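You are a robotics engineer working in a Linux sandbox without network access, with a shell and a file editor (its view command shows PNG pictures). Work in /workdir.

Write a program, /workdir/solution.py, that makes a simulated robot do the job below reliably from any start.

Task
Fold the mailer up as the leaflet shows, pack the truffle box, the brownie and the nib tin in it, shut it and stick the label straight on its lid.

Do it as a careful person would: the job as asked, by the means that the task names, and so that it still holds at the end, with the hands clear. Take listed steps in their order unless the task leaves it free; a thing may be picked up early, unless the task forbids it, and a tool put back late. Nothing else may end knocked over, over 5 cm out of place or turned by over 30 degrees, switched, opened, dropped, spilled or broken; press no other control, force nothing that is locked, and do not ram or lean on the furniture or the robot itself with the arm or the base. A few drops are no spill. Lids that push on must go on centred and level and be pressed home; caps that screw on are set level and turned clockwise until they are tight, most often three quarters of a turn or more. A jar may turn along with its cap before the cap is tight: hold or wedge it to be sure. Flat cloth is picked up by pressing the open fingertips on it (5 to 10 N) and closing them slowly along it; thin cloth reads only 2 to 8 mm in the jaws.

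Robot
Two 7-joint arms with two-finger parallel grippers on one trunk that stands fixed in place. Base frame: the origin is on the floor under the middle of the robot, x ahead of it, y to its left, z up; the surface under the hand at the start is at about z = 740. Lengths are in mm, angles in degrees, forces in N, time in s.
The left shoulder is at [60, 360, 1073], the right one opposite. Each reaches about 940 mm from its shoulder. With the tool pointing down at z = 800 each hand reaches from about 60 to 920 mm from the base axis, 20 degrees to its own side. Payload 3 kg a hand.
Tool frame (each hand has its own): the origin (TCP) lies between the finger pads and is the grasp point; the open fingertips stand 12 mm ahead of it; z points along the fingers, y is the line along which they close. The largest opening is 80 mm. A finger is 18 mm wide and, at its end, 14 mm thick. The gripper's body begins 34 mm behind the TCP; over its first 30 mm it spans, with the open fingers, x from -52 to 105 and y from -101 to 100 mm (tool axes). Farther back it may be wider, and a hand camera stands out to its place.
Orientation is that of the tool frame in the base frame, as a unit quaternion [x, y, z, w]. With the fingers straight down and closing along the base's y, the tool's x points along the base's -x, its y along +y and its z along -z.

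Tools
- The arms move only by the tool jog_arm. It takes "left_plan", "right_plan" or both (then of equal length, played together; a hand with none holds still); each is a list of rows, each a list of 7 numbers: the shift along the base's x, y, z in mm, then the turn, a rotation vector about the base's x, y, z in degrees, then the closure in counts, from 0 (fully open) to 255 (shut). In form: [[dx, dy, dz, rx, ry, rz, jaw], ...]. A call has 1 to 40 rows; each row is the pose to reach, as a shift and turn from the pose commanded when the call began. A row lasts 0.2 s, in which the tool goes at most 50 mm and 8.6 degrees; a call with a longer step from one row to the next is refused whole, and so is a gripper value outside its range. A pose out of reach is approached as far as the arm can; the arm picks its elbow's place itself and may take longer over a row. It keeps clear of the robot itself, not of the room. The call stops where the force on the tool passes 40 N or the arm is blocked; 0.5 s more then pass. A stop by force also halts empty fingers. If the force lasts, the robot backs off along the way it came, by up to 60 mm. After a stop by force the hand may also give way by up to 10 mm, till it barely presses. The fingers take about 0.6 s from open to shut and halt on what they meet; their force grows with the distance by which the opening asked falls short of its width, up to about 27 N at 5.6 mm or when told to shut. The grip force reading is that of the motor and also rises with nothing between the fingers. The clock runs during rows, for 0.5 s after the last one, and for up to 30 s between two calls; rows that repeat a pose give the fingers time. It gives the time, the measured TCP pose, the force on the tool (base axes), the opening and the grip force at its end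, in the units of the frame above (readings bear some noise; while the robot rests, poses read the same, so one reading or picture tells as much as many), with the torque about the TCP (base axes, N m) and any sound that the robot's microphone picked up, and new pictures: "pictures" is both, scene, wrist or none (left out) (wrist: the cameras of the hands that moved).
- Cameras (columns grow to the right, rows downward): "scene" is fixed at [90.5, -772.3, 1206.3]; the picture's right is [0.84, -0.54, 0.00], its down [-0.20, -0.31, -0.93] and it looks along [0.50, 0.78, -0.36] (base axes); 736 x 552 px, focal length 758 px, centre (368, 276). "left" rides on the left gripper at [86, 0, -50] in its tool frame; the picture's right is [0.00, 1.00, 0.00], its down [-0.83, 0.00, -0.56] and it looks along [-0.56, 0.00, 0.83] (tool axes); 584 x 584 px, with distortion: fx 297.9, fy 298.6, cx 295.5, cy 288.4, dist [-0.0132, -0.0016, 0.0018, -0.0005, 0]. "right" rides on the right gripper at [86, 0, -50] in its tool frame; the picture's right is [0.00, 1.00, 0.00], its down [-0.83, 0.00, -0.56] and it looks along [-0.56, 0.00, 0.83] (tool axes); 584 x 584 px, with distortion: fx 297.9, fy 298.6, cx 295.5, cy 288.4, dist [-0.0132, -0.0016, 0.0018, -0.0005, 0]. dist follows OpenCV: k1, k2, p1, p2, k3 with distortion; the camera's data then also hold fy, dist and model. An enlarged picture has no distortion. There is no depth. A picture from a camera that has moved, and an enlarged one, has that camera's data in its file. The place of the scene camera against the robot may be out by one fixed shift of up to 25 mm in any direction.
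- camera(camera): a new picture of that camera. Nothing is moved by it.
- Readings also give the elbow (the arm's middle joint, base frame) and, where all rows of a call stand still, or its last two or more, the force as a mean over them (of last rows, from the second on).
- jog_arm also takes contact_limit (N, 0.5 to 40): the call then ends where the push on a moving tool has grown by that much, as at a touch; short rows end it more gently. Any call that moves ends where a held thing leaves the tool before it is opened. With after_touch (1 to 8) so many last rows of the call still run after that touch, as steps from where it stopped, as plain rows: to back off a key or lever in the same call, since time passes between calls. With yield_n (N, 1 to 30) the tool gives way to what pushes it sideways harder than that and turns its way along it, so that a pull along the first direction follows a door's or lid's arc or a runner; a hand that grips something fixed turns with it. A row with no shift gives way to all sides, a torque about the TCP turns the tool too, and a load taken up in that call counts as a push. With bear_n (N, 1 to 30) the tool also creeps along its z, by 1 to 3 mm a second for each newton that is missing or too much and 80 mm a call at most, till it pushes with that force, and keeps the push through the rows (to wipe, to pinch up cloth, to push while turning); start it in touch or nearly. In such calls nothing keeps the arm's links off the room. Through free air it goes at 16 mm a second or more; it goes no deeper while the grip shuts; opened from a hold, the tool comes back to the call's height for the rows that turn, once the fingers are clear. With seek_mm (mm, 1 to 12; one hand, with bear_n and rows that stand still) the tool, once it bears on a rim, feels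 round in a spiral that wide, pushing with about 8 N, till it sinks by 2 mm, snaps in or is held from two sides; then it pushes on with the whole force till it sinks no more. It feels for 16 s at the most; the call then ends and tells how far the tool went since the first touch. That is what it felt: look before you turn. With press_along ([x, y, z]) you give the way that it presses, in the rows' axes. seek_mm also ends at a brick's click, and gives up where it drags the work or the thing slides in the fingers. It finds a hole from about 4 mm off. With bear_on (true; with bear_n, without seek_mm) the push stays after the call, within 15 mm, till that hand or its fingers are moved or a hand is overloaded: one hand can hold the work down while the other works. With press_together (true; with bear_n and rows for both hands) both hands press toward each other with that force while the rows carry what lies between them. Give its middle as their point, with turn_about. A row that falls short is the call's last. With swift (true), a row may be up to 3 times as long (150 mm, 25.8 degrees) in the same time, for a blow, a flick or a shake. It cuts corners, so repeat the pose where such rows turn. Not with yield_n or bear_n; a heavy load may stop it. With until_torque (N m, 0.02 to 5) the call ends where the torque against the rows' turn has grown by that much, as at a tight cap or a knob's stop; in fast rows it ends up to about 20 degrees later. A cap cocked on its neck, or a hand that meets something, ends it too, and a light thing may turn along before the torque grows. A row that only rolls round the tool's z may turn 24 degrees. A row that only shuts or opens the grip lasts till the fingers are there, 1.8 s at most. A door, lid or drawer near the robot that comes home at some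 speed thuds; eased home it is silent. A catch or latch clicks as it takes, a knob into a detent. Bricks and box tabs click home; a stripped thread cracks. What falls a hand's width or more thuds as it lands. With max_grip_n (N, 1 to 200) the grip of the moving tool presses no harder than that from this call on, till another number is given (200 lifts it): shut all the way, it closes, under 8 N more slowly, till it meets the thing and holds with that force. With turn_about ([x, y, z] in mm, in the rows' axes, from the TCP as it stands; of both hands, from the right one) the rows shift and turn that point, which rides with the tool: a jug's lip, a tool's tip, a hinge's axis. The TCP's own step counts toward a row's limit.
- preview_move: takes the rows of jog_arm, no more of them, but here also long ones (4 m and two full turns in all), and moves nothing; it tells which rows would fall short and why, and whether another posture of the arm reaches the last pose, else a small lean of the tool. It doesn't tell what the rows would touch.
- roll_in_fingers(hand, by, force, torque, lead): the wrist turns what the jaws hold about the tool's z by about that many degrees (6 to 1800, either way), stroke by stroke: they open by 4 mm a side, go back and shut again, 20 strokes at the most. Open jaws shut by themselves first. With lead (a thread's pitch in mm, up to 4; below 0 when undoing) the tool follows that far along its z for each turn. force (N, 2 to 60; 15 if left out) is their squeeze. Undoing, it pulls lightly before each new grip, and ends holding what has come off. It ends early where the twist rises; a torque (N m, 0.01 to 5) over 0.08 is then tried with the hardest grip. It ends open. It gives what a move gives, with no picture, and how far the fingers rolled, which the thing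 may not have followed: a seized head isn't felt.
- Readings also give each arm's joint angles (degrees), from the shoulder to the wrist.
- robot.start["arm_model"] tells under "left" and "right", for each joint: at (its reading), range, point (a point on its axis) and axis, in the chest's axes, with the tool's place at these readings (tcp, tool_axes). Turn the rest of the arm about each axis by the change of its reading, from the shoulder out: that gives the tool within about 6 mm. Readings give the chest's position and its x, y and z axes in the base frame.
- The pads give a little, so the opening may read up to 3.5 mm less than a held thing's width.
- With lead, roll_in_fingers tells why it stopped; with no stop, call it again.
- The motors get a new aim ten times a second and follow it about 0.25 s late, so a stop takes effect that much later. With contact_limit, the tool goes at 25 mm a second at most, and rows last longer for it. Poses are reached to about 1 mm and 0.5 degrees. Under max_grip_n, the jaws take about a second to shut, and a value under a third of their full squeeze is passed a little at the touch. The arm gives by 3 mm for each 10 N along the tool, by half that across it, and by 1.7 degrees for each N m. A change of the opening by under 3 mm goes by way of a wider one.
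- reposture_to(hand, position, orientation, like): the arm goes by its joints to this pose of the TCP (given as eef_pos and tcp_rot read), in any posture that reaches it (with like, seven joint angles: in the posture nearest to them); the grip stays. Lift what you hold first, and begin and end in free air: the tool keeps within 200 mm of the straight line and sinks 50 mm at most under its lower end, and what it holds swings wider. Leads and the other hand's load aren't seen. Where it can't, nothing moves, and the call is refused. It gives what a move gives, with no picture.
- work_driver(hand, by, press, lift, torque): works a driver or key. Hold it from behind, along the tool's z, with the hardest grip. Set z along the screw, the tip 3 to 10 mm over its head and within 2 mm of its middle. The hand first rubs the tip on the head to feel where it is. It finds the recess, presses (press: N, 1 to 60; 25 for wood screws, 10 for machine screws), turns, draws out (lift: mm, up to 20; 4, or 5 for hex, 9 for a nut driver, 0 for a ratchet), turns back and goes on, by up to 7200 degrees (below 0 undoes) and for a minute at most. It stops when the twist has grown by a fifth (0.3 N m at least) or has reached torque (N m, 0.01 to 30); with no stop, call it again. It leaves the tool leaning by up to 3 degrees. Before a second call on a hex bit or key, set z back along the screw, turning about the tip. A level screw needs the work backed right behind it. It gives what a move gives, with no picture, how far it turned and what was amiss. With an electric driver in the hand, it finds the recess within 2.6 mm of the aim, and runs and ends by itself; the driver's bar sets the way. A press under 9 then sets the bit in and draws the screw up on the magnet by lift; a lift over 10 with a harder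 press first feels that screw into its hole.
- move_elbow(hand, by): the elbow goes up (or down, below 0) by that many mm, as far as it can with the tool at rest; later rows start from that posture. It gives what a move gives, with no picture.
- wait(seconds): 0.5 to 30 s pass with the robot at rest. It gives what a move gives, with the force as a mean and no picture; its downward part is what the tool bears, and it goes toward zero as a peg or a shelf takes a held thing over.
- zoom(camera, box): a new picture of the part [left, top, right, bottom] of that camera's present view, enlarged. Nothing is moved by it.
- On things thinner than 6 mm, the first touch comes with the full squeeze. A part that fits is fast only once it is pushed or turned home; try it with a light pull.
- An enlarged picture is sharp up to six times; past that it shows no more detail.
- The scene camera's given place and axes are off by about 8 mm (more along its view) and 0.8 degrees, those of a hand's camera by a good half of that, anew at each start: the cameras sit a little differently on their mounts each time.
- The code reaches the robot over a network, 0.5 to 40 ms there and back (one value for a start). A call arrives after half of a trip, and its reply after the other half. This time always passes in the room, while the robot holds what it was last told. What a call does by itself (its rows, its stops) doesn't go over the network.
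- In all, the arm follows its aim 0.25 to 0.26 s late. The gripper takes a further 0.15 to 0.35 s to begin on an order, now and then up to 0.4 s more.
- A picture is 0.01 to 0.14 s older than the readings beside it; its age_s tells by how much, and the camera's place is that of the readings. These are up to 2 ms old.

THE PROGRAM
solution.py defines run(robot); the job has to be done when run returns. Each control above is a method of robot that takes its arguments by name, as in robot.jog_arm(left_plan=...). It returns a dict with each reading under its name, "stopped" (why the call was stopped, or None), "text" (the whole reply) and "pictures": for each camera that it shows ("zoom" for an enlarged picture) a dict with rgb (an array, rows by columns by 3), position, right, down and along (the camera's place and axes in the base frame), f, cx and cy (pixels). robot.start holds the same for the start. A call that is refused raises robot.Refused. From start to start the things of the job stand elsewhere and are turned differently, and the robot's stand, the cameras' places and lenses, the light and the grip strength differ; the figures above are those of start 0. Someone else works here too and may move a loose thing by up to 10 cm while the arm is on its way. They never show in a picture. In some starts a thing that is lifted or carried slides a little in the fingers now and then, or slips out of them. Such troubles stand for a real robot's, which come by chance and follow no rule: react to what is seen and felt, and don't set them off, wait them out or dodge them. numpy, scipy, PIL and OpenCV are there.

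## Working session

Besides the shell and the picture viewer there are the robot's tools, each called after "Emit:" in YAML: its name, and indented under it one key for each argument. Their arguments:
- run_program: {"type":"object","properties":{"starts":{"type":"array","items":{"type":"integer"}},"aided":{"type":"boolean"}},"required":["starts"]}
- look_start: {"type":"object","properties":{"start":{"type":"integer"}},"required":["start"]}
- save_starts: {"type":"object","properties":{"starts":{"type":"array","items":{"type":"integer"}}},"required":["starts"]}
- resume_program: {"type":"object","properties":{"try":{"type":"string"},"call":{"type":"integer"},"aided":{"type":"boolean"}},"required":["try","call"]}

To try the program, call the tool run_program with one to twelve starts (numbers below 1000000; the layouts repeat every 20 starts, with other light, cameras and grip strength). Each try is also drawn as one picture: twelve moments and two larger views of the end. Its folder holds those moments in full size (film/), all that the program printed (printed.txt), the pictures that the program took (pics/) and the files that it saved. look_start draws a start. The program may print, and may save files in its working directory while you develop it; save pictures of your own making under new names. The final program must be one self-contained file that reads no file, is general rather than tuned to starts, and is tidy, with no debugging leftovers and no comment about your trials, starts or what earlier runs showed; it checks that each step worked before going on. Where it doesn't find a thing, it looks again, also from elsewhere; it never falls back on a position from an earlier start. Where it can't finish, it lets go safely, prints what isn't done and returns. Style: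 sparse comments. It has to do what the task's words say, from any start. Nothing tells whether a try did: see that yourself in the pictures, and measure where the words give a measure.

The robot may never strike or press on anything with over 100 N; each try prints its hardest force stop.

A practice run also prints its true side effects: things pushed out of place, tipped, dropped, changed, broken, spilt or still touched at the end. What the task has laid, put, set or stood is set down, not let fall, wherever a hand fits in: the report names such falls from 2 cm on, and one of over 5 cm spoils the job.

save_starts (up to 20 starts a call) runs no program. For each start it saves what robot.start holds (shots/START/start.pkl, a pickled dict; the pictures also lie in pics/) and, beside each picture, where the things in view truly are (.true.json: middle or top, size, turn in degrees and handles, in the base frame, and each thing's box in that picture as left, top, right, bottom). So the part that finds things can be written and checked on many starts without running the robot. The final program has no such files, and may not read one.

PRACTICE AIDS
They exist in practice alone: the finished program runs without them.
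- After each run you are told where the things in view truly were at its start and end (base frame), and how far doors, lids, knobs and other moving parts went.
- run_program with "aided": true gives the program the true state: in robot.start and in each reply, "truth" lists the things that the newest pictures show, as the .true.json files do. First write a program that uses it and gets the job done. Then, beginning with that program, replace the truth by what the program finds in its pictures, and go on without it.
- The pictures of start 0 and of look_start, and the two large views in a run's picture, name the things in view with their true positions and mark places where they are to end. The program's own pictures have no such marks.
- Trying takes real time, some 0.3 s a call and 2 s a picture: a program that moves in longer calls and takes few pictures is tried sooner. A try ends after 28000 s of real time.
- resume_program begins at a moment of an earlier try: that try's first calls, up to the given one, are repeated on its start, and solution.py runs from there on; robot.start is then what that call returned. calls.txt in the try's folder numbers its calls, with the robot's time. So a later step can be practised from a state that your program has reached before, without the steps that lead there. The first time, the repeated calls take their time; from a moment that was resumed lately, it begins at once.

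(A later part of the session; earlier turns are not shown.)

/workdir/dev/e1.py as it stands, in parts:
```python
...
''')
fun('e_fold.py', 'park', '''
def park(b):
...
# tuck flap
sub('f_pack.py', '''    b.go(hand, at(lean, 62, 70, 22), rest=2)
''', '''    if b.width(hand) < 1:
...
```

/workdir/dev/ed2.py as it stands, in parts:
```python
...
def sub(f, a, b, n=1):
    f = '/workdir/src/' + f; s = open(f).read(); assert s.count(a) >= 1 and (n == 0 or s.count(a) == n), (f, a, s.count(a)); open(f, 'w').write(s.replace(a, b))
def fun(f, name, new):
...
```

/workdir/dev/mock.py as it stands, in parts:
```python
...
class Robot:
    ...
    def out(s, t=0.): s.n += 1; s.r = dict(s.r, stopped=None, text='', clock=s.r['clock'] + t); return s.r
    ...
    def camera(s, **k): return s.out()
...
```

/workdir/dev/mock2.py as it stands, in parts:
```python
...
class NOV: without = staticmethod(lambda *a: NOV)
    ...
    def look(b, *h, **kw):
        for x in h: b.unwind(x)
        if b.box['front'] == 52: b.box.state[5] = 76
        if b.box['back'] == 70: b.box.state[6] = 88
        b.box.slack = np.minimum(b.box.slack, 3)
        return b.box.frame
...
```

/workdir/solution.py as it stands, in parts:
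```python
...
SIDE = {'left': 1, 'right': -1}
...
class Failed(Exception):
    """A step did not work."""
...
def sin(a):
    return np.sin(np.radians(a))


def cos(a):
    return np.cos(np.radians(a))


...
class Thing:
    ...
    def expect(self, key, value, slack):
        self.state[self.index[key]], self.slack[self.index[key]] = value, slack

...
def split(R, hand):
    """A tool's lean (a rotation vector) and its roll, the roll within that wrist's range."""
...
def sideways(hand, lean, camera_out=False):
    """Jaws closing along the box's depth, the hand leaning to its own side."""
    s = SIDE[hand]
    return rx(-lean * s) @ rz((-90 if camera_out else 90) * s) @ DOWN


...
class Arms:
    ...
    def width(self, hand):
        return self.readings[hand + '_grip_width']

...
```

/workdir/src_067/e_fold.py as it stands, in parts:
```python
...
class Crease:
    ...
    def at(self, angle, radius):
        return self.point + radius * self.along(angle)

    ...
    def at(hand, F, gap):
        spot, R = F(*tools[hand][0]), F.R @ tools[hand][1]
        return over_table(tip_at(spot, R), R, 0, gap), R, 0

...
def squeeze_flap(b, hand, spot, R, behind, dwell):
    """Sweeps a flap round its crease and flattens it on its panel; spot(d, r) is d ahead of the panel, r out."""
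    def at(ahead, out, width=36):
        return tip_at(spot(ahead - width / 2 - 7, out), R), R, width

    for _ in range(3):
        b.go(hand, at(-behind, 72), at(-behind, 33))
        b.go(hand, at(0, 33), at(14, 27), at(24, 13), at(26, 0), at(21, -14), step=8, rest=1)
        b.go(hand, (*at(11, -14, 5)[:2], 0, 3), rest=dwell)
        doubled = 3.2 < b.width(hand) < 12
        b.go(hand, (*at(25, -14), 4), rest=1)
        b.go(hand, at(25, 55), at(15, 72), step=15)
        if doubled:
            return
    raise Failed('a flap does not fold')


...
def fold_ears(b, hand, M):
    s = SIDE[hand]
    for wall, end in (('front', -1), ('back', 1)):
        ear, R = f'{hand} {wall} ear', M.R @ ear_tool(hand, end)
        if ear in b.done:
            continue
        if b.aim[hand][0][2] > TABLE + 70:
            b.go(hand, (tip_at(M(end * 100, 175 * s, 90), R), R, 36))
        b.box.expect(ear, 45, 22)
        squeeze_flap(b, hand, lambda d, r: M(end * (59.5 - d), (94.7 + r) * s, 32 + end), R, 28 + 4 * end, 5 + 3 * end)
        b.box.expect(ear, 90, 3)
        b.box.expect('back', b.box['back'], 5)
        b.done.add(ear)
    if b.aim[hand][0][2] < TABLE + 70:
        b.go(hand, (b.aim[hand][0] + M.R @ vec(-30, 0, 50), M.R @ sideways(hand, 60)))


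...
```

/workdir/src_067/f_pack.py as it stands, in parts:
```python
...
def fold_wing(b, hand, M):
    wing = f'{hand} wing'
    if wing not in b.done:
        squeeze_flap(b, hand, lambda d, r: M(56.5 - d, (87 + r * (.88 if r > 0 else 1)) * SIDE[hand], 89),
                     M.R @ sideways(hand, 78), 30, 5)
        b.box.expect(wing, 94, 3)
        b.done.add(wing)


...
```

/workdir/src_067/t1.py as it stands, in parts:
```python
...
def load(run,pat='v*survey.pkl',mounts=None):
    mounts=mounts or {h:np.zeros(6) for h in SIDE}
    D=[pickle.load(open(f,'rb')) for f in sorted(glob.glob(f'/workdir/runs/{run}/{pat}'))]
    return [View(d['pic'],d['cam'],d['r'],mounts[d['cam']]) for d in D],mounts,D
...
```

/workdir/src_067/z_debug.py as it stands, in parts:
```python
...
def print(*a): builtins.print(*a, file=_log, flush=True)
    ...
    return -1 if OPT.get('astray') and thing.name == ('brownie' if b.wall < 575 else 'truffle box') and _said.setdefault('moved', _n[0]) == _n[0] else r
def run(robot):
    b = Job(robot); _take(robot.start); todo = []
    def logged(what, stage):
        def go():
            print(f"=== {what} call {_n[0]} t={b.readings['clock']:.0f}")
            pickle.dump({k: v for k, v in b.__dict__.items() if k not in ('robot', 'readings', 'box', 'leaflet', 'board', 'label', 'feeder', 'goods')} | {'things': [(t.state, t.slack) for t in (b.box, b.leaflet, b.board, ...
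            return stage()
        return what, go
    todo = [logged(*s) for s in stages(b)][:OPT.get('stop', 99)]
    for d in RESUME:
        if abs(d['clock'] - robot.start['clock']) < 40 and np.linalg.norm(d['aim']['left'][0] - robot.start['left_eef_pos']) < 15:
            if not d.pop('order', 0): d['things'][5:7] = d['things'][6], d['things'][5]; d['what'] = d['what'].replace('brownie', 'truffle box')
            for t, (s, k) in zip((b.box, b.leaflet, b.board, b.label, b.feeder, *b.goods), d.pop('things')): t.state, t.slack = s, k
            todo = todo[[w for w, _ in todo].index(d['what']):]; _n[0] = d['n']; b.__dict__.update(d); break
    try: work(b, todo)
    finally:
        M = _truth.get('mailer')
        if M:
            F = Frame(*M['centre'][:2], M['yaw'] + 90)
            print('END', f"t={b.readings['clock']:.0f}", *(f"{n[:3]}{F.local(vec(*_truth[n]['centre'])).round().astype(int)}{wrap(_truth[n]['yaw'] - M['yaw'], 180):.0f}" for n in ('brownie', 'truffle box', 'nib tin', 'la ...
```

```bash
cd /workdir/dev; cat ed2.py; python3 - <<'E'
import re
def sub(f,a,b):
    p='/workdir/src/'+f; s=open(p).read(); assert s.count(a)==1,(f,a,s.count(a)); open(p,'w').write(s.replace(a,b))
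sub('e_fold.py','''    """Sweeps a flap round its crease and flattens it on its panel; spot(d, r) is d ahead of the panel, r out."""
''','''    """Flattens a flap on its panel and gives whether two layers were felt; spot(d, r) is d ahead of the panel, r out."""
''')
sub('e_fold.py','''    for _ in range(3):
        b.go(hand, at(-behind, 72), at(-behind, 33))
        b.go(hand, at(0, 33), at(14, 27), at(24, 13), at(26, 0), at(21, -14), step=8, rest=1)
        b.go(hand, (*at(11, -14, 5)[:2], 0, 3), rest=dwell)
        doubled = 3.2 < b.width(hand) < 12
        b.go(hand, (*at(25, -14), 4), rest=1)
        b.go(hand, at(25, 55), at(15, 72), step=15)
        if doubled:
            return
    raise Failed('a flap does not fold')
''','''    b.go(hand, at(-behind, 72), at(-behind, 33))
    b.go(hand, at(0, 33), at(14, 27), at(24, 13), at(26, 0), at(21, -14), step=8, rest=1)
    b.go(hand, (*at(11, -14, 5)[:2], 0, 3), rest=dwell)
    doubled = 3.2 < b.width(hand) < 12
    b.go(hand, (*at(25, -14), 4), rest=1)
    b.go(hand, at(25, 55), at(15, 72), step=15)
    return doubled
''')
sub('e_fold.py','''        squeeze_flap(b, hand, lambda d, r: M(end * (59.5 - d), (94.7 + r) * s, 32 + end), R, 28 + 4 * end, 5 + 3 * end)
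''','''        if not any(squeeze_flap(b, hand, lambda d, r: M(end * (59.5 - d), (94.7 + r) * s, 32 + end), R,
                                28 + 4 * end, 5 + 3 * end) for _ in range(3)):
            raise Failed(f'the {ear} does not fold')
''')
sub('f_pack.py','''    wing = f'{hand} wing'
    if wing not in b.done:
        squeeze_flap(b, hand, lambda d, r: M(56.5 - d, (87 + r * (.88 if r > 0 else 1)) * SIDE[hand], 89),
                     M.R @ sideways(hand, 78), 30, 5)
        b.box.expect(wing, 94, 3)
        b.done.add(wing)
''','''    """A second squeeze would leave the wing leaning in over the goods, so a doubtful one is checked by camera."""
    box, wing, s = b.box, f'{hand} wing', SIDE[hand]
    box.expect(wing, 50, 22)
    if not squeeze_flap(b, hand, lambda d, r: M(56.5 - d, (87 + r * (.88 if r > 0 else 1)) * s, 89),
                        M.R @ sideways(hand, 78), 30, 5):
        b.go(hand, (M(40, 220 * s, 170), M.R @ sideways(hand, 70)), step=25, rest=1)
        box.expect('lid', box['lid'], 5)
        b.look(hand, slack=1.5)
        if box[wing] < 60:
            raise Failed(f'the {wing} does not fold')
    box.expect(wing, 94, 3)
    b.done.add(wing)
''')
s=open('/workdir/src/z_debug.py').read()
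s=s.replace("def run(robot):","""_sq0 = squeeze_flap
def squeeze_flap(b, hand, spot, R, behind, dwell):
    if OPT.get('doubt') and behind == 30:
        if hand == ('left', 'right')[b.wall > 575] and _said.setdefault('skipped', _n[0]) == _n[0]: return False
        return _sq0(b, hand, spot, R, behind, dwell) and False
    return _sq0(b, hand, spot, R, behind, dwell)
def run(robot):""")
open('/workdir/src/z_debug.py','w').write(s)
E
cd /workdir; ./mk final; cd dev; timeout 500 python3 mock2.py 14 2>&1 | tail -5; cd ..; grep -h STOP runs/06*/log.txt runs/059*/log.txt | sed 's/: the force on the tool passed its limit//; s/(the readings.*//' | cut -c1-170; cp dev/final_067.py solution.py
```

```text
import re
def sub(f, a, b, n=1):
    f = '/workdir/src/' + f; s = open(f).read(); assert s.count(a) >= 1 and (n == 0 or s.count(a) == n), (f, a, s.count(a)); open(f, 'w').write(s.replace(a, b))
def fun(f, name, new):
    """replace a whole def"""
    f = '/workdir/src/' + f; s = open(f).read(); m = re.search(r'^( *)def ' + name + r'\(.*\n(?:(?:\1 .*)?\n)*', s, re.M); assert m, name
    tail = re.search(r'\n*$', m[0])[0]
    open(f, 'w').write(s[:m.start()] + (new.strip('\n') + tail if new else '') + s[m.end():])
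270 stick_label+15 {'hands': 8}
271 stick_label+16 {'hands': 10}
Done.
Done.
 290 calls 579 s 3 lifts
[44] fold_front+21 l !!STOP stopped in row 2 (left hand) at 40 N 
[52] park+8 lF=[-1 -2 1] r !!STOP stopped in row 4 (left hand): the arm was blocked (arm near the other arm); the commanded pose is now the meas [628. 59. 889.] [9. 75. 4
[234] pick_up+17 l w=23.4 box[676 410 770 -75 0] !!STOP stopped in row 4 (left hand): the held thing left the tool; the commanded pose is now the measured one [682. 413. 
[277] set_down+3 l w=24.9 r tin[457 153 751 5 0] !!STOP stopped in row 16 (left hand): the held thing left the tool; the commanded pose is now the measured one [448. 8. 8
[425] stick_label+22 r maile[454 56 741 7 0] brown[457 64 752 6 0] box[450 110 761 7 0] tin[460 13 754 11 0] label[459 56 802 -5 2] !!STOP stopped in row 6 (right hand) a
[37] lift_front+21 (l[-1 -1 0]) r Fro=-0 !!STOP stopped in row 3 (left hand) at 40 N 
[55] lift_front+21 (l[-1 -1 1]) r Fro=0 !!STOP stopped in row 2 (left hand) at 40 N 
[263] pick_up+12 l !!STOP stopped in row 4 (left hand): the force on the tool changed by as much as was asked; the commanded pose now li [465. 354. 800.] [-1. 13. 1. 154.
[280] pick_up+12 l !!STOP stopped in row 4 (left hand): the force on the tool changed by as much as was asked; the commanded pose now li [466. 354. 800.] [-3. 13. 3. 154.
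[296] pick_up+12 l !!STOP stopped in row 4 (left hand): the force on the tool changed by as much as was asked; the commanded pose now li [468. 355. 800.] [-4. 13. 4. 154.
[312] pick_up+12 l !!STOP stopped in row 4 (left hand): the force on the tool changed by as much as was asked; the commanded pose now li [465. 354. 800.] [-7. 13. 7. 154.
[328] pick_up+12 l !!STOP stopped in row 4 (left hand): the force on the tool changed by as much as was asked; the commanded pose now li [467. 354. 800.] [-12. 13. 11. 15
[71] raise_lid+12 l !!STOP stopped in row 2 (left hand) at 40 N 
[234] set_down+14 l w=39.4 box[465 32 765 175 12] !!STOP stopped in row 15 (left hand): the force on the tool changed by as much as was asked; the commanded pose now l [4
[278] put_down+2 l w=44.8 tin[658 343 763 -91 0] !!STOP stopped in row 6 (left hand): the force on the tool changed by as much as was asked; the commanded pose now li [65
[195] roll_wall+10 (l[1 -1 1]) r rOut=43 rTop=8 rInn=8 maile[462 103 742 5 0] !!STOP stopped in row 6 (left hand) at 40 N 
[204] seat_tabs+13 (l[0 0 -2]) r w=24.8 !!STOP stopped in row 1 (left hand) at 40 N 
[206] seat_tabs+13 lF=[1 -1 -2] w=2.6 !!STOP stopped in row 1 (left hand) at 40 N 
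[208] seat_tabs+13 lF=[0 0 5] w=2.6 !!STOP stopped in row 3 (left hand) at 40 N 
[210] seat_tabs+13 l w=2.6 !!STOP stopped in row 2 (left hand) at 40 N 
[40] lift_front+21 (l[-1 0 1]) rF=[-2 2 0] Fro=6 maile[404 -16 741 -1 0] !!STOP stopped in row 3 (left hand) at 40 N 
[270] put_down+2 l w=44.2 tin[357 411 763 -12 0] !!STOP stopped in row 6 (left hand): the force on the tool changed by as much as was asked; the commanded pose now li [35
[51] lift_front+15 (l[0 0 2]) r !!STOP stopped in row 6 (right hand) at 40 N 
[64] lift_front+15 (l[0 0 3]) r !!STOP stopped in row 6 (right hand) at 40 N 
[18] slide+19 l r maile[440 -50 741 -17 0] !!STOP stopped in row 6 (right hand) at 40 N 
[49] lift_front+21 (l[-2 1 1]) rF=[-4 1 0] Fro=4 maile[407 -49 742 2 0] !!STOP stopped in row 3 (left hand) at 40 N 
[230] set_down+3 l w=18.5 r box[611 260 770 168 0] !!STOP stopped in row 16 (left hand): the held thing left the tool; the commanded pose is now the measured one [504. 26
[357] close_lid+20 (l[0 1 2]) rF=[-2 -1 3] !!STOP stopped in row 3 (right hand): the held thing left the tool; the commanded pose is now the measured one [467. 40. 850.] 
```

```bash
cd /workdir; ./mk 'dict(doubt=1)'; python3 -m py_compile solution.py
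```

```text
(no output)
```

Emit:
run_program:
  starts: [367,231,201,260,105]
  aided: true

```text
start 367: the program crashed; ended at 469 s after 293 calls; force stops 0; side effects: post box right roll is still touched; picture: runs/070_start367/film.png
truly, at the start (base frame, mm): mailer middle [569.0, -58.0, 741.0], turned -129.0 degrees; truffle box middle [595.0, 358.0, 770.0], turned -78.0 degrees; mailer inside top [572.0, -61.0, 743.0], turned -129.0 degrees; brownie middle [613.0, 275.0, 761.0], turned -75.0 degrees; nib tin middle [631.0, 195.0, 763.0], turned 12.0 degrees; label middle [603.0, -460.0, 815.0], turned -61.0 degrees; mailer right back ear middle [560.0, -206.0, 741.0], turned to 0.0 degrees (shut 90.0, open 0.0); small beech board middle [613.0, 275.0, 746.0], turned 12.0 degrees; mailer right lid wing middle [634.0, -253.0, 741.0], turned to 0.0 degrees (shut 90.0, open 0.0); mailer right wall top middle [466.0, -185.0, 741.0], turned to 0.0 degrees (shut 90.0, open 0.0); mailer right inner wall middle [445.0, -211.0, 741.0], turned to 0.0 degrees (shut 90.0, open 0.0); mailer right outer wall middle [487.0, -159.0, 741.0], turned to -0.0 degrees (shut 90.0, open 0.0); mailer left front ear middle [577.0, 89.0, 741.0], turned to -0.0 degrees (shut 90.0, open 0.0); label feeder middle [640.0, -439.0, 777.0], turned -61.0 degrees; mailer back wall middle [636.0, -113.0, 741.0], turned to -0.0 degrees (shut 90.0, open 0.0); mailer lid middle [703.0, -167.0, 741.0], turned to -0.0 degrees (shut 90.0, open 0.0)
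truly, at the end (base frame, mm): mailer middle [478.0, 14.0, 741.0], turned -90.0 degrees; truffle box middle [477.0, 74.0, 761.0], turned -90.0 degrees; mailer inside top [482.0, 14.0, 743.0], turned -90.0 degrees; brownie middle [474.0, 16.0, 752.0], turned -89.0 degrees; nib tin middle [478.0, -29.0, 754.0], turned 12.0 degrees; label middle [603.0, -460.0, 815.0], turned -61.0 degrees; mailer right wall top middle [478.0, -80.0, 802.0], turned to 93.8 degrees (shut 90.0, open 0.0); mailer right outer wall middle [478.0, -84.0, 772.0], turned to 90.4 degrees (shut 90.0, open 0.0); mailer right inner wall middle [478.0, -77.0, 772.0], turned to 86.6 degrees (shut 90.0, open 0.0); mailer right front ear middle [446.0, -81.0, 771.0], turned to 90.0 degrees (shut 90.0, open 0.0); mailer right back ear middle [512.0, -81.0, 772.0], turned to 90.1 degrees (shut 90.0, open 0.0); mailer right lid wing middle [542.0, -95.0, 858.0], turned to 1.2 degrees (shut 90.0, open 0.0); mailer front wall middle [421.0, 14.0, 772.0], turned to 89.7 degrees (shut 90.0, open 0.0); mailer back wall middle [537.0, 14.0, 772.0], turned to 85.9 degrees (shut 90.0, open 0.0); mailer left lid wing middle [542.0, 124.0, 858.0], turned to 1.3 degrees (shut 90.0, open 0.0); mailer lid middle [542.0, 14.0, 857.0], turned to 0.8 degrees (shut 90.0, open 0.0)
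truly, parts that move: mailer right back ear turns from 90 (shut) to 0 (open) degrees: 0 at the start, -37.2 to 172 on the way, 90.1 at the end; mailer right lid wing turns from 90 (shut) to 0 (open) degrees: 0 at the start, -1.5 to 9.4 on the way, 1.2 at the end; mailer right wall top turns from 90 (shut) to 0 (open) degrees: 0 at the start, -0.1 to 97 on the way, 93.8 at the end; mailer right inner wall turns from 90 (shut) to 0 (open) degrees: 0 at the start, 0 to 109 on the way, 86.6 at the end; mailer right outer wall turns from 90 (shut) to 0 (open) degrees: -0 at the start, -0 to 90.4 on the way, 90.4 at the end; mailer left front ear turns from 90 (shut) to 0 (open) degrees: -0 at the start, -3.9 to 172 on the way, 89.5 at the end; mailer back wall turns from 90 (shut) to 0 (open) degrees: -0 at the start, -0 to 150.6 on the way, 85.9 at the end; mailer lid turns from 90 (shut) to 0 (open) degrees: -0 at the start, -2 to 13.4 on the way, 0.8 at the end
Traceback (most recent call last):
  File "solution.py", line 2011, in run
    try: work(b, todo)
         ~~~~^^^^^^^^^
  File "solution.py", line 1892, in work
    stage()
    ~~~~~^^
  File "solution.py", line 2003, in go
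    return stage()
  File "solution.py", line 1880, in <lambda>
    ('shut the mailer', lambda: shut(b)),
                                ~~~~^^^
  File "solution.py", line 1724, in shut
    fold_wing(b, 'left', M)
    ~~~~~~~~~^^^^^^^^^^^^^^
  File "solution.py", line 1642, in fold_wing
    if not squeeze_flap(b, hand, lambda d, r: M(56.5 - d, (87 + r * (.88 if r > 0 else 1)) * s, 89),
           ~~~~~~~~~~~~^^^^^^^^^^^^^^^^^^^^^^^^^^^^^^^^^^^^^^^^^^^^^^^^^^^^^^^^^^^^^^^^^^^^^^^^^^^^^
  File "solution.py", line 1994, in squeeze_flap
    if hand == ('left', 'right')[b.wall > 575] and _said.setdefault('skipped', _n[0]) == _n[0]: return False
               ~~~~~~~~~~~~~~~~~^^^^^^^^^^^^^^
TypeError: tuple indices must be integers or slices, not numpy.bool

start 231: the program crashed; ended at 437 s after 273 calls; force stops 0; side effects: post box right roll is still touched; picture: runs/070_start231/film.png
truly, at the start (base frame, mm): mailer middle [609.0, -48.0, 741.0], turned -117.0 degrees; truffle box middle [825.0, 270.0, 770.0], turned 126.0 degrees; mailer inside top [613.0, -50.0, 743.0], turned -117.0 degrees; brownie middle [774.0, 338.0, 761.0], turned 129.0 degrees; nib tin middle [726.0, 404.0, 763.0], turned -144.0 degrees; label middle [765.0, -347.0, 815.0], turned -101.0 degrees; mailer right wall top middle [536.0, -194.0, 741.0], turned to 0.0 degrees (shut 90.0, open 0.0); mailer right inner wall middle [521.0, -223.0, 741.0], turned to 0.0 degrees (shut 90.0, open 0.0); mailer right outer wall middle [551.0, -163.0, 741.0], turned to -0.0 degrees (shut 90.0, open 0.0); mailer right back ear middle [632.0, -193.0, 741.0], turned to 0.0 degrees (shut 90.0, open 0.0); mailer right front ear middle [479.0, -117.0, 741.0], turned to -0.0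 degrees (shut 90.0, open 0.0); mailer right lid wing middle [715.0, -223.0, 741.0], turned to 0.0 degrees (shut 90.0, open 0.0); mailer back wall middle [687.0, -87.0, 741.0], turned to -0.0 degrees (shut 90.0, open 0.0); mailer left front ear middle [586.0, 98.0, 741.0], turned to -0.0 degrees (shut 90.0, open 0.0); mailer front wall middle [532.0, -9.0, 741.0], turned to 0.0 degrees (shut 90.0, open 0.0); mailer lid middle [763.0, -125.0, 741.0], turned to -0.0 degrees (shut 90.0, open 0.0)
truly, at the end (base frame, mm): mailer middle [549.0, 3.0, 741.0], turned -91.0 degrees; truffle box middle [549.0, 59.0, 761.0], turned 89.0 degrees; mailer inside top [553.0, 3.0, 743.0], turned -91.0 degrees; brownie middle [549.0, 3.0, 752.0], turned 90.0 degrees; nib tin middle [549.0, -42.0, 754.0], turned -144.0 degrees; label middle [765.0, -347.0, 815.0], turned -101.0 degrees; mailer right wall top middle [548.0, -91.0, 802.0], turned to 91.2 degrees (shut 90.0, open 0.0); mailer right outer wall middle [548.0, -95.0, 772.0], turned to 90.4 degrees (shut 90.0, open 0.0); mailer right inner wall middle [548.0, -89.0, 772.0], turned to 89.2 degrees (shut 90.0, open 0.0); mailer right front ear middle [516.0, -92.0, 771.0], turned to 90.0 degrees (shut 90.0, open 0.0); mailer right back ear middle [582.0, -92.0, 772.0], turned to 90.1 degrees (shut 90.0, open 0.0); mailer right lid wing middle [611.0, -107.0, 858.0], turned to 1.1 degrees (shut 90.0, open 0.0); mailer front wall middle [492.0, 3.0, 772.0], turned to 89.6 degrees (shut 90.0, open 0.0); mailer back wall middle [607.0, 2.0, 772.0], turned to 86.0 degrees (shut 90.0, open 0.0); mailer left lid wing middle [613.0, 112.0, 858.0], turned to 1.3 degrees (shut 90.0, open 0.0); mailer lid middle [613.0, 2.0, 857.0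], turned to 0.7 degrees (shut 90.0, open 0.0)
truly, parts that move: mailer right wall top turns from 90 (shut) to 0 (open) degrees: 0 at the start, 0 to 97.5 on the way, 91.2 at the end; mailer right inner wall turns from 90 (shut) to 0 (open) degrees: 0 at the start, 0 to 110.3 on the way, 89.2 at the end; mailer right outer wall turns from 90 (shut) to 0 (open) degrees: -0 at the start, -0 to 90.4 on the way, 90.4 at the end; mailer right back ear turns from 90 (shut) to 0 (open) degrees: 0 at the start, -36.1 to 172 on the way, 90.1 at the end; mailer right front ear turns from 90 (shut) to 0 (open) degrees: -0 at the start, -4 to 172 on the way, 90 at the end; mailer right lid wing turns from 90 (shut) to 0 (open) degrees: 0 at the start, -1.5 to 10.4 on the way, 1.1 at the end; mailer back wall turns from 90 (shut) to 0 (open) degrees: -0 at the start, -0 to 150.4 on the way, 86 at the end; mailer left front ear turns from 90 (shut) to 0 (open) degrees: -0 at the start, -4 to 172 on the way, 89.5 at the end
Traceback (most recent call last):
  File "solution.py", line 2011, in run
    try: work(b, todo)
         ~~~~^^^^^^^^^
  File "solution.py", line 1892, in work
    stage()
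    ~~~~~^^
  File "solution.py", line 2003, in go
    return stage()
  File "solution.py", line 1880, in <lambda>
    ('shut the mailer', lambda: shut(b)),
                                ~~~~^^^
  File "solution.py", line 1724, in shut
    fold_wing(b, 'left', M)
    ~~~~~~~~~^^^^^^^^^^^^^^
  File "solution.py", line 1642, in fold_wing
    if not squeeze_flap(b, hand, lambda d, r: M(56.5 - d, (87 + r * (.88 if r > 0 else 1)) * s, 89),
           ~~~~~~~~~~~~^^^^^^^^^^^^^^^^^^^^^^^^^^^^^^^^^^^^^^^^^^^^^^^^^^^^^^^^^^^^^^^^^^^^^^^^^^^^^
  File "solution.py", line 1994, in squeeze_flap
    if hand == ('left', 'right')[b.wall > 575] and _said.setdefault('skipped', _n[0]) == _n[0]: return False
               ~~~~~~~~~~~~~~~~~^^^^^^^^^^^^^^
TypeError: tuple indices must be integers or slices, not numpy.bool

start 201: the program crashed; ended at 532 s after 337 calls; force stops 0; side effects: post box right roll is still touched; picture: runs/070_start201/film.png
truly, at the start (base frame, mm): mailer middle [353.0, 95.0, 741.0], turned -98.0 degrees; truffle box middle [574.0, 489.0, 770.0], turned -54.0 degrees; mailer inside top [357.0, 95.0, 743.0], turned -98.0 degrees; brownie middle [623.0, 421.0, 761.0], turned -51.0 degrees; nib tin middle [672.0, 354.0, 763.0], turned 36.0 degrees; label middle [501.0, -352.0, 815.0], turned -70.0 degrees; small beech board middle [623.0, 421.0, 746.0], turned 36.0 degrees; mailer left inner wall middle [380.0, 290.0, 741.0], turned to 0.0 degrees (shut 90.0, open 0.0); mailer left wall top middle [375.0, 257.0, 741.0], turned to 0.0 degrees (shut 90.0, open 0.0); mailer right back ear middle [422.0, -35.0, 741.0], turned to 0.0 degrees (shut 90.0, open 0.0); mailer left back ear middle [454.0, 202.0, 741.0], turned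 to 0.0 degrees (shut 90.0, open 0.0); mailer right outer wall middle [336.0, -33.0, 741.0], turned to -0.0 degrees (shut 90.0, open 0.0); mailer right wall top middle [332.0, -66.0, 741.0], turned to 0.0 degrees (shut 90.0, open 0.0); mailer right inner wall middle [327.0, -99.0, 741.0], turned to 0.0 degrees (shut 90.0, open 0.0); mailer right lid wing middle [510.0, -37.0, 741.0], turned to 0.0 degrees (shut 90.0, open 0.0); mailer left lid wing middle [540.0, 180.0, 741.0], turned to 0.0 degrees (shut 90.0, open 0.0)
truly, at the end (base frame, mm): mailer middle [436.0, 109.0, 741.0], turned -95.0 degrees; truffle box middle [442.0, 166.0, 761.0], turned -95.0 degrees; mailer inside top [440.0, 109.0, 743.0], turned -95.0 degrees; brownie middle [438.0, 110.0, 752.0], turned -95.0 degrees; nib tin middle [433.0, 65.0, 754.0], turned 31.0 degrees; label middle [501.0, -352.0, 815.0], turned -70.0 degrees; mailer right wall top middle [428.0, 15.0, 802.0], turned to 89.4 degrees (shut 90.0, open 0.0); mailer right outer wall middle [428.0, 12.0, 772.0], turned to 90.4 degrees (shut 90.0, open 0.0); mailer right inner wall middle [429.0, 19.0, 772.0], turned to 90.0 degrees (shut 90.0, open 0.0); mailer right front ear middle [397.0, 18.0, 771.0], turned to 90.1 degrees (shut 90.0, open 0.0); mailer right back ear middle [462.0, 12.0, 772.0], turned to 90.6 degrees (shut 90.0, open 0.0); mailer right lid wing middle [490.0, -5.0, 858.0], turned to 1.2 degrees (shut 90.0, open 0.0); mailer front wall middle [380.0, 114.0, 772.0], turned to 89.6 degrees (shut 90.0, open 0.0); mailer left lid wing middle [509.0, 213.0, 858.0], turned to 1.3 degrees (shut 90.0, open 0.0); mailer back wall middle [495.0, 104.0, 772.0], turned to 86.0 degrees (shut 90.0, open 0.0); mailer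 lid middle [500.0, 104.0, 857.0], turned to 0.7 degrees (shut 90.0, open 0.0)
truly, parts that move: mailer left inner wall turns from 90 (shut) to 0 (open) degrees: 0 at the start, 0 to 109.1 on the way, 90.5 at the end; mailer left wall top turns from 90 (shut) to 0 (open) degrees: 0 at the start, -0.4 to 95.8 on the way, 88.8 at the end; mailer right back ear turns from 90 (shut) to 0 (open) degrees: 0 at the start, -39.2 to 172 on the way, 90.6 at the end; mailer left back ear turns from 90 (shut) to 0 (open) degrees: 0 at the start, -39.2 to 172 on the way, 89.5 at the end; mailer right outer wall turns from 90 (shut) to 0 (open) degrees: -0 at the start, -0 to 90.5 on the way, 90.4 at the end; mailer right wall top turns from 90 (shut) to 0 (open) degrees: 0 at the start, 0 to 97.2 on the way, 89.4 at the end; mailer right inner wall turns from 90 (shut) to 0 (open) degrees: 0 at the start, -0.1 to 110.2 on the way, 90 at the end; mailer right lid wing turns from 90 (shut) to 0 (open) degrees: 0 at the start, -1.6 to 10.4 on the way, 1.2 at the end
Traceback (most recent call last):
  File "solution.py", line 2011, in run
    try: work(b, todo)
         ~~~~^^^^^^^^^
  File "solution.py", line 1892, in work
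    stage()
    ~~~~~^^
  File "solution.py", line 2003, in go
    return stage()
  File "solution.py", line 1880, in <lambda>
    ('shut the mailer', lambda: shut(b)),
                                ~~~~^^^
  File "solution.py", line 1724, in shut
    fold_wing(b, 'left', M)
    ~~~~~~~~~^^^^^^^^^^^^^^
  File "solution.py", line 1642, in fold_wing
    if not squeeze_flap(b, hand, lambda d, r: M(56.5 - d, (87 + r * (.88 if r > 0 else 1)) * s, 89),
           ~~~~~~~~~~~~^^^^^^^^^^^^^^^^^^^^^^^^^^^^^^^^^^^^^^^^^^^^^^^^^^^^^^^^^^^^^^^^^^^^^^^^^^^^^
  File "solution.py", line 1994, in squeeze_flap
    if hand == ('left', 'right')[b.wall > 575] and _said.setdefault('skipped', _n[0]) == _n[0]: return False
               ~~~~~~~~~~~~~~~~~^^^^^^^^^^^^^^
TypeError: tuple indices must be integers or slices, not numpy.bool

start 260: the program crashed; ended at 492 s after 304 calls; force stops 1, the hardest at 40 N; side effects: post box right roll is still touched; picture: runs/070_start260/film.png
truly, at the start (base frame, mm): mailer middle [365.0, -91.0, 741.0], turned -89.0 degrees; truffle box middle [608.0, 319.0, 770.0], turned -20.0 degrees; mailer inside top [369.0, -91.0, 743.0], turned -89.0 degrees; brownie middle [687.0, 290.0, 761.0], turned -17.0 degrees; nib tin middle [765.0, 262.0, 763.0], turned 70.0 degrees; label middle [544.0, -389.0, 815.0], turned -118.0 degrees; small beech board middle [687.0, 290.0, 746.0], turned 70.0 degrees; mailer right lid wing middle [540.0, -197.0, 741.0], turned to 0.0 degrees (shut 90.0, open 0.0); mailer leaflet middle [797.0, -147.0, 873.0], turned -86.0 degrees; mailer lid middle [537.0, -88.0, 741.0], turned to -0.0 degrees (shut 90.0, open 0.0); mailer right back ear middle [453.0, -209.0, 741.0], turned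 to 0.0 degrees (shut 90.0, open 0.0); mailer tuck flap middle [619.0, -86.0, 741.0], turned to -0.0 degrees (shut 90.0, open 0.0); mailer left lid wing middle [536.0, 22.0, 741.0], turned to 0.0 degrees (shut 90.0, open 0.0); mailer back wall middle [452.0, -89.0, 741.0], turned to -0.0 degrees (shut 90.0, open 0.0); mailer left back ear middle [448.0, 30.0, 741.0], turned to 0.0 degrees (shut 90.0, open 0.0); mailer left inner wall middle [361.0, 105.0, 741.0], turned to 0.0 degrees (shut 90.0, open 0.0)
truly, at the end (base frame, mm): mailer middle [458.0, 48.0, 741.0], turned -90.0 degrees; truffle box middle [460.0, 107.0, 761.0], turned 90.0 degrees; mailer inside top [462.0, 48.0, 743.0], turned -90.0 degrees; brownie middle [457.0, 48.0, 752.0], turned 90.0 degrees; nib tin middle [459.0, 4.0, 754.0], turned 70.0 degrees; label middle [544.0, -389.0, 815.0], turned -118.0 degrees; mailer right wall top middle [458.0, -46.0, 802.0], turned to 89.4 degrees (shut 90.0, open 0.0); mailer right outer wall middle [458.0, -50.0, 772.0], turned to 90.4 degrees (shut 90.0, open 0.0); mailer right inner wall middle [458.0, -43.0, 772.0], turned to 89.9 degrees (shut 90.0, open 0.0); mailer right front ear middle [427.0, -47.0, 771.0], turned to 90.0 degrees (shut 90.0, open 0.0); mailer right back ear middle [492.0, -47.0, 772.0], turned to 90.1 degrees (shut 90.0, open 0.0); mailer right lid wing middle [522.0, -62.0, 858.0], turned to 1.4 degrees (shut 90.0, open 0.0); mailer front wall middle [402.0, 48.0, 772.0], turned to 89.6 degrees (shut 90.0, open 0.0); mailer left lid wing middle [522.0, 157.0, 858.0], turned to 1.3 degrees (shut 90.0, open 0.0); mailer back wall middle [517.0, 48.0, 772.0], turned to 86.2 degrees (shut 90.0, open 0.0); mailer lid middle [522.0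, 48.0, 857.0], turned to 0.4 degrees (shut 90.0, open 0.0)
truly, parts that move: mailer right lid wing turns from 90 (shut) to 0 (open) degrees: 0 at the start, -1.6 to 10.2 on the way, 1.4 at the end; mailer lid turns from 90 (shut) to 0 (open) degrees: -0 at the start, -1.3 to 13.6 on the way, 0.4 at the end; mailer right back ear turns from 90 (shut) to 0 (open) degrees: 0 at the start, -32.6 to 172 on the way, 90.1 at the end; mailer tuck flap turns from 90 (shut) to 0 (open) degrees: -0 at the start, -0.1 to -0 on the way, -0.1 at the end; mailer left lid wing turns from 90 (shut) to 0 (open) degrees: 0 at the start, 0 to 7.7 on the way, 1.3 at the end; mailer back wall turns from 90 (shut) to 0 (open) degrees: -0 at the start, -0 to 149.5 on the way, 86.2 at the end; mailer left back ear turns from 90 (shut) to 0 (open) degrees: 0 at the start, -32.6 to 172 on the way, 89.5 at the end; mailer left inner wall turns from 90 (shut) to 0 (open) degrees: 0 at the start, 0 to 110.4 on the way, 90.1 at the end
Traceback (most recent call last):
  File "solution.py", line 2011, in run
    try: work(b, todo)
         ~~~~^^^^^^^^^
  File "solution.py", line 1892, in work
    stage()
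    ~~~~~^^
  File "solution.py", line 2003, in go
    return stage()
  File "solution.py", line 1880, in <lambda>
    ('shut the mailer', lambda: shut(b)),
                                ~~~~^^^
  File "solution.py", line 1724, in shut
    fold_wing(b, 'left', M)
    ~~~~~~~~~^^^^^^^^^^^^^^
  File "solution.py", line 1642, in fold_wing
    if not squeeze_flap(b, hand, lambda d, r: M(56.5 - d, (87 + r * (.88 if r > 0 else 1)) * s, 89),
           ~~~~~~~~~~~~^^^^^^^^^^^^^^^^^^^^^^^^^^^^^^^^^^^^^^^^^^^^^^^^^^^^^^^^^^^^^^^^^^^^^^^^^^^^^
  File "solution.py", line 1994, in squeeze_flap
    if hand == ('left', 'right')[b.wall > 575] and _said.setdefault('skipped', _n[0]) == _n[0]: return False
               ~~~~~~~~~~~~~~~~~^^^^^^^^^^^^^^
TypeError: tuple indices must be integers or slices, not numpy.bool

start 105: the program crashed; ended at 468 s after 287 calls; force stops 0; side effects: post box right roll is still touched; picture: runs/070_start105/film.png
truly, at the start (base frame, mm): mailer middle [419.0, -48.0, 741.0], turned -77.0 degrees; truffle box middle [597.0, 241.0, 770.0], turned 164.0 degrees; mailer inside top [422.0, -47.0, 743.0], turned -77.0 degrees; brownie middle [515.0, 264.0, 761.0], turned 167.0 degrees; nib tin middle [436.0, 287.0, 763.0], turned -106.0 degrees; label middle [540.0, -391.0, 815.0], turned -95.0 degrees; small beech board middle [515.0, 264.0, 746.0], turned -106.0 degrees; mailer right back ear middle [529.0, -145.0, 741.0], turned to 0.0 degrees (shut 90.0, open 0.0); mailer right lid wing middle [612.0, -115.0, 741.0], turned to 0.0 degrees (shut 90.0, open 0.0); mailer left inner wall middle [374.0, 143.0, 741.0], turned to 0.0 degrees (shut 90.0, open 0.0); mailer right outer wall middle [448.0, -174.0, 741.0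], turned to -0.0 degrees (shut 90.0, open 0.0); mailer right wall top middle [456.0, -207.0, 741.0], turned to 0.0 degrees (shut 90.0, open 0.0); mailer back wall middle [503.0, -28.0, 741.0], turned to -0.0 degrees (shut 90.0, open 0.0); mailer lid middle [587.0, -9.0, 741.0], turned to -0.0 degrees (shut 90.0, open 0.0); mailer left back ear middle [475.0, 88.0, 741.0], turned to 0.0 degrees (shut 90.0, open 0.0); mailer right inner wall middle [463.0, -239.0, 741.0], turned to 0.0 degrees (shut 90.0, open 0.0)
truly, at the end (base frame, mm): mailer middle [460.0, 36.0, 741.0], turned -90.0 degrees; truffle box middle [461.0, 92.0, 761.0], turned -91.0 degrees; mailer inside top [464.0, 36.0, 743.0], turned -90.0 degrees; brownie middle [459.0, 35.0, 752.0], turned -90.0 degrees; nib tin middle [460.0, -9.0, 754.0], turned -106.0 degrees; label middle [540.0, -391.0, 815.0], turned -95.0 degrees; mailer right wall top middle [460.0, -58.0, 803.0], turned to 89.1 degrees (shut 90.0, open 0.0); mailer right outer wall middle [460.0, -62.0, 772.0], turned to 90.4 degrees (shut 90.0, open 0.0); mailer right inner wall middle [460.0, -55.0, 773.0], turned to 90.2 degrees (shut 90.0, open 0.0); mailer right front ear middle [428.0, -59.0, 771.0], turned to 90.0 degrees (shut 90.0, open 0.0); mailer right back ear middle [493.0, -59.0, 772.0], turned to 90.0 degrees (shut 90.0, open 0.0); mailer right lid wing middle [523.0, -74.0, 858.0], turned to 1.2 degrees (shut 90.0, open 0.0); mailer front wall middle [403.0, 36.0, 772.0], turned to 89.5 degrees (shut 90.0, open 0.0); mailer left lid wing middle [523.0, 145.0, 858.0], turned to 1.3 degrees (shut 90.0, open 0.0); mailer back wall middle [519.0, 36.0, 772.0], turned to 86.3 degrees (shut 90.0, open 0.0); mailer lid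 middle [523.0, 36.0, 857.0], turned to 0.7 degrees (shut 90.0, open 0.0)
truly, parts that move: mailer right back ear turns from 90 (shut) to 0 (open) degrees: 0 at the start, -37.5 to 172 on the way, 90 at the end; mailer right lid wing turns from 90 (shut) to 0 (open) degrees: 0 at the start, -1.5 to 10.2 on the way, 1.2 at the end; mailer left inner wall turns from 90 (shut) to 0 (open) degrees: 0 at the start, 0 to 110.1 on the way, 90.1 at the end; mailer right outer wall turns from 90 (shut) to 0 (open) degrees: -0 at the start, -0 to 90.5 on the way, 90.4 at the end; mailer right wall top turns from 90 (shut) to 0 (open) degrees: 0 at the start, 0 to 98.1 on the way, 89.1 at the end; mailer back wall turns from 90 (shut) to 0 (open) degrees: -0 at the start, -0 to 150.7 on the way, 86.3 at the end; mailer lid turns from 90 (shut) to 0 (open) degrees: -0 at the start, -2 to 13.4 on the way, 0.7 at the end; mailer left back ear turns from 90 (shut) to 0 (open) degrees: 0 at the start, -37.5 to 172 on the way, 89.5 at the end
Traceback (most recent call last):
  File "solution.py", line 2011, in run
    try: work(b, todo)
         ~~~~^^^^^^^^^
  File "solution.py", line 1892, in work
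    stage()
    ~~~~~^^
  File "solution.py", line 2003, in go
    return stage()
  File "solution.py", line 1880, in <lambda>
    ('shut the mailer', lambda: shut(b)),
                                ~~~~^^^
  File "solution.py", line 1724, in shut
    fold_wing(b, 'left', M)
    ~~~~~~~~~^^^^^^^^^^^^^^
  File "solution.py", line 1642, in fold_wing
    if not squeeze_flap(b, hand, lambda d, r: M(56.5 - d, (87 + r * (.88 if r > 0 else 1)) * s, 89),
           ~~~~~~~~~~~~^^^^^^^^^^^^^^^^^^^^^^^^^^^^^^^^^^^^^^^^^^^^^^^^^^^^^^^^^^^^^^^^^^^^^^^^^^^^^
  File "solution.py", line 1994, in squeeze_flap
    if hand == ('left', 'right')[b.wall > 575] and _said.setdefault('skipped', _n[0]) == _n[0]: return False
               ~~~~~~~~~~~~~~~~~^^^^^^^^^^^^^^
TypeError: tuple indices must be integers or slices, not numpy.bool
```

```bash
cd /workdir; ./mk final; for d in runs/070*; do echo "## $d"; grep -E "fold_wing|Trouble|^END|Done|Not done|Win=17" $d/log.txt | cut -c1-170; done
```

```text
## runs/070_start105
END t=468 bro[-1 -1 12]0 tru[ 1 56 21]-1 nib[  0 -45  14]-16 lab[  80 -427   75]-5 Lid=1 Tuc=0 lInn=90 rInn=90
## runs/070_start201
Trouble while trying to pack the truffle box: the truffle box slipped out of the fingers
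Trouble while trying to pack the truffle box: the truffle box is not where it was
END t=532 bro[ 2  1 12]0 tru[ 1 57 21]0 nib[  1 -44  14]-54 lab[ 105 -454   75]25 Lid=1 Tuc=-0 lInn=90 rInn=90
## runs/070_start231
END t=437 bro[ 0  0 12]1 tru[-1 56 21]0 nib[  1 -45  14]-53 lab[ 222 -346   75]-10 Lid=1 Tuc=-0 lInn=90 rInn=89
## runs/070_start260
END t=492 bro[-1  0 12]0 tru[ 2 59 21]0 nib[  1 -44  14]-20 lab[  86 -437   75]-28 Lid=0 Tuc=-0 lInn=90 rInn=90
## runs/070_start367
END t=469 bro[-4  2 12]1 tru[-1 60 21]0 nib[  0 -43  14]-78 lab[ 125 -474   75]29 Lid=1 Tuc=0 lInn=90 rInn=87
```

```bash
cd /workdir; sed -i "s/('left', 'right')\[b.wall > 575\]/('left' if b.wall < 575 else 'right')/" src/z_debug.py; cat > dev/tv.py <<'E'
import glob,re,pickle,numpy as np,sys
for d in sorted(glob.glob('runs/'+sys.argv[1]+'*')):
    out=[]
    for f in sorted(glob.glob(d+'/f*.pkl')):
        if int(f.split('/')[-1][1:4])<150: continue
        D=pickle.load(open(f,'rb')); T=D['truth']
        m=T['mailer'];a=np.radians(m['yaw']+90)
        def loc(n):
            p=np.array(T[n]['centre'])-m['centre']; return -np.sin(a)*p[0]+np.cos(a)*p[1], p[2]
        v,z=loc('truffle box')
        if abs(v)<70 and z<23: out.append(f"{f.split('/')[-1][1:-6]}:{v:.0f}")
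    print(d[5:],*out)
E
python3 dev/tv.py 070; grep -n "BERTHS =" runs/064_start260/solution.py runs/070_start260/solution.py | cut -c1-170; for s in 367 260; do sed -n '/=== pack the truffle/,$p' runs/070_start$s/log.txt | grep -E "set_down|check_packed|push_over|===" | cut -c1-165; done; grep -n -A6 "def finger_blocks" src/*.py
```

```text
070_start105 218_t:52 219_m:52 223_b:52 225_b:52 233_m:52 235_b:52 242_b:54 243_m:54 247_n:54 249_n:54 256_m:54 258_n:54 264_n:55 265_m:55 270_m:55 273_m:55 277_m:56 282_m:56 287_m:56
070_start201 270_t:54 271_m:54 275_b:54 277_b:54 284_m:54 286_b:54 293_b:56 294_m:56 298_n:56 300_n:56 307_m:56 309_n:56 315_n:57 316_m:57 320_m:57 323_m:57 327_m:57 332_m:57 337_m:57
070_start231 218_t:55 219_m:55 223_b:55 225_b:55 232_m:55 234_b:55 241_b:56 242_m:56 246_n:56 248_n:56 255_m:56 257_n:56 263_n:56 264_m:56 268_m:56 273_m:56
070_start260 236_t:55 237_m:55 241_b:55 243_b:55 250_m:55 252_b:55 259_b:58 260_m:58 264_n:58 266_n:58 273_m:58 275_n:58 281_n:58 282_m:58 286_m:58 289_m:59 293_m:59 299_m:59 304_m:59
070_start367 225_t:55 226_m:55 230_b:55 232_b:55 239_m:55 241_b:55 248_b:60 249_m:60 253_n:60 255_n:60 262_m:60 264_n:60 270_n:60 271_m:60 275_m:60 278_m:59 282_m:59 288_m:60 293_m:60
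runs/064_start260/solution.py:1391:BERTHS = {'truffle box': (50, 50, 42, 12), 'brownie': (-12, 1, 32, 0), 'nib tin': (-44, -44, 37.5, -5)}
runs/070_start260/solution.py:1398:BERTHS = {'truffle box': (50, 50, 42, 12), 'brownie': (-12, 1, 32, 0), 'nib tin': (-44, -44, 37.5, -5)}
=== pack the truffle box call 205 t=339
[216] set_down+3 l w=39.4 r box[448 6 832 -5 1]
 fit mailer set_down+5 0.90/177 [464. -47. -5.] err[0.3 0.4 0.1]
 fit truffle box set_down+9 0.97/37 [452. 6. -5.] err[3.6 -0.4 0.3] !!ERR z-1.4 tilt-1/1
[220] set_down+12 l w=39.4 box[471 9 836 -5 12]
[221] set_down+14 l w=39.4 box[468 8 766 -5 12]
[222] set_down+27 l box[469 9 761 -5 0]
[223] set_down+28 l
[224] check_packed+3 l
 fit truffle box check_packed+4 1.00/46 [472. 9. -5.] err[2.9 0.2 -0.2]
 fit mailer check_packed+4 0.94/199 [464. -46. -5.] err[-0.2 0.2 0.3]
[227] check_packed+11 l
=== pack the brownie call 227 t=373
[238] set_down+3 l w=27.9 r brown[436 -53 824 -5 0]
 fit mailer set_down+5 0.96/141 [463. -45. -4.] err[-0.6 1.1 0.5]
 fit brownie set_down+9 0.62/29 [445. -54. -4.] err[8.7 -0.8 0.5] !!ERR z-6.3 tilt-5/0
[242] set_down+12 l w=27.9 brown[458 -54 826 -5 0]
[243] set_down+14 l w=27.9 brown[461 -54 762 -5 0]
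[244] set_down+23 l w=27.9 brown[461 -43 762 -5 0]
[245] set_down+27 l brown[461 -43 752 -4 0] box[469 15 761 -5 0]
[246] set_down+28 l
[247] check_packed+3 l
 fit brownie check_packed+4 0.91/46 [464. -43. -5.] err[3.1 0.1 -0.6]
 fit mailer check_packed+4 0.94/163 [464. -44. -5.] err[-0.4 0.9 0.3]
[250] check_packed+11 l
=== pack the nib tin call 250 t=406
[261] set_down+3 l w=44.3 r tin[438 -86 825 97 0]
 fit mailer set_down+5 0.97/135 [463. -44. -4.] err[-1. 0.8 0.5]
 fit nib tin set_down+9 1.00/19 [443. -86. -4.] err[5. 0.1 0. ] !!ERR z-0.8 tilt1/0
[265] set_down+12 l w=44.3 tin[461 -89 829 97 5]
[266] set_down+14 l w=44.3 tin[461 -88 766 97 5]
[267] set_down+27 l tin[461 -88 754 97 0]
[268] set_down+28 l
[269] check_packed+3 l
 fit nib tin check_packed+4 0.83/24 [464. -88. -4.] err[2.9 0.3 0. ]
 fit mailer check_packed+4 0.97/147 [464. -44. -5.] err[-0.4 0.7 0.4]
[272] check_packed+11 l
=== make room for shutting call 272 t=436
=== shut the mailer call 284 t=453
=== pack the truffle box call 216 t=350
[227] set_down+3 l w=39.2 r box[453 50 836 175 0]
 fit mailer set_down+5 0.88/188 [471. 0. -5.] err[0.2 -0.6 -0.2]
 fit truffle box set_down+9 0.93/41 [454. 50. -5.] err[1. -0.3 -0.2] z-1.9 tilt-2/0
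[231] set_down+12 l w=39.2 box[476 53 837 175 12]
[232] set_down+14 l w=39.2 box[478 54 767 175 12]
[233] set_down+27 l box[478 56 762 175 2]
[234] set_down+28 l
[235] check_packed+3 l
 fit truffle box check_packed+4 1.00/46 [477. 55. -5.] err[-0.6 -0.8 -0.1]
 fit mailer check_packed+4 0.89/203 [471. 1. -5.] err[-0.1 -0.4 -0.1]
[238] check_packed+11 l
=== pack the brownie call 238 t=388
[249] set_down+3 l w=28.1 r brown[445 -8 827 175 0]
 fit mailer set_down+5 0.93/153 [471. 1. -5.] err[-0.2 -0.2 -0.1]
 fit brownie set_down+9 0.83/24 [444. -10. -6.] err[-1. -1.9 -0.6] z0.3 tilt2/0
[253] set_down+12 l w=28.1 brown[469 -11 827 175 0]
[254] set_down+14 l w=28.1 brown[469 -11 763 175 0]
[255] set_down+23 l w=28.1 brown[471 3 762 175 0]
[256] set_down+27 l brown[471 3 752 175 0] box[478 61 761 174 0]
[257] set_down+28 l
[258] check_packed+3 l
 fit brownie check_packed+4 0.96/46 [471. 2. -5.] err[-0.1 -0.7 -0.1]
 fit mailer check_packed+4 0.95/175 [471. 2. -5.] err[-1. -1.2 -0.2]
[261] check_packed+11 l
=== pack the nib tin call 261 t=428
[272] set_down+3 l w=44.4 r tin[448 -41 826 155 0]
 fit mailer set_down+5 0.95/149 [470. 2. -5.] err[-1.5 -1.2 0. ]
 fit nib tin set_down+9 1.00/20 [449. -41. -5.] err[1.5 -0.4 0. ] z-0.7 tilt1/0
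[276] set_down+12 l w=44.4 tin[466 -46 826 155 5]
[277] set_down+14 l w=44.4 tin[469 -42 766 155 5]
[278] set_down+27 l tin[469 -43 754 155 0]
[279] set_down+28 l
[280] check_packed+3 l
 fit nib tin check_packed+4 0.75/24 [469. -44. -5.] err[0. -1. 0.]
 fit mailer check_packed+4 0.99/147 [471. 0. -5.] err[-0.4 -0.9 0.1]
[283] check_packed+11 l
=== make room for shutting call 283 t=459
=== shut the mailer call 295 t=476
src/b_vision.py:10:def finger_blocks(width):
src/b_vision.py-11-    out = []
src/b_vision.py-12-    for s in (1, -1):
src/b_vision.py-13-        pad = s * width / 2, s * (width / 2 + 15)
src/b_vision.py-14-        out.append(block((-10, 10), pad, (-14, TIP + 1), 2))
src/b_vision.py-15-        out.append(np.vstack([block((-11, 11), pad, (-14, -6), 2),
src/b_vision.py-16-                              block((-13, 13), (s * (6 + width / 4), s * (42 + width / 3)), (-40, -34), 2)]))
```

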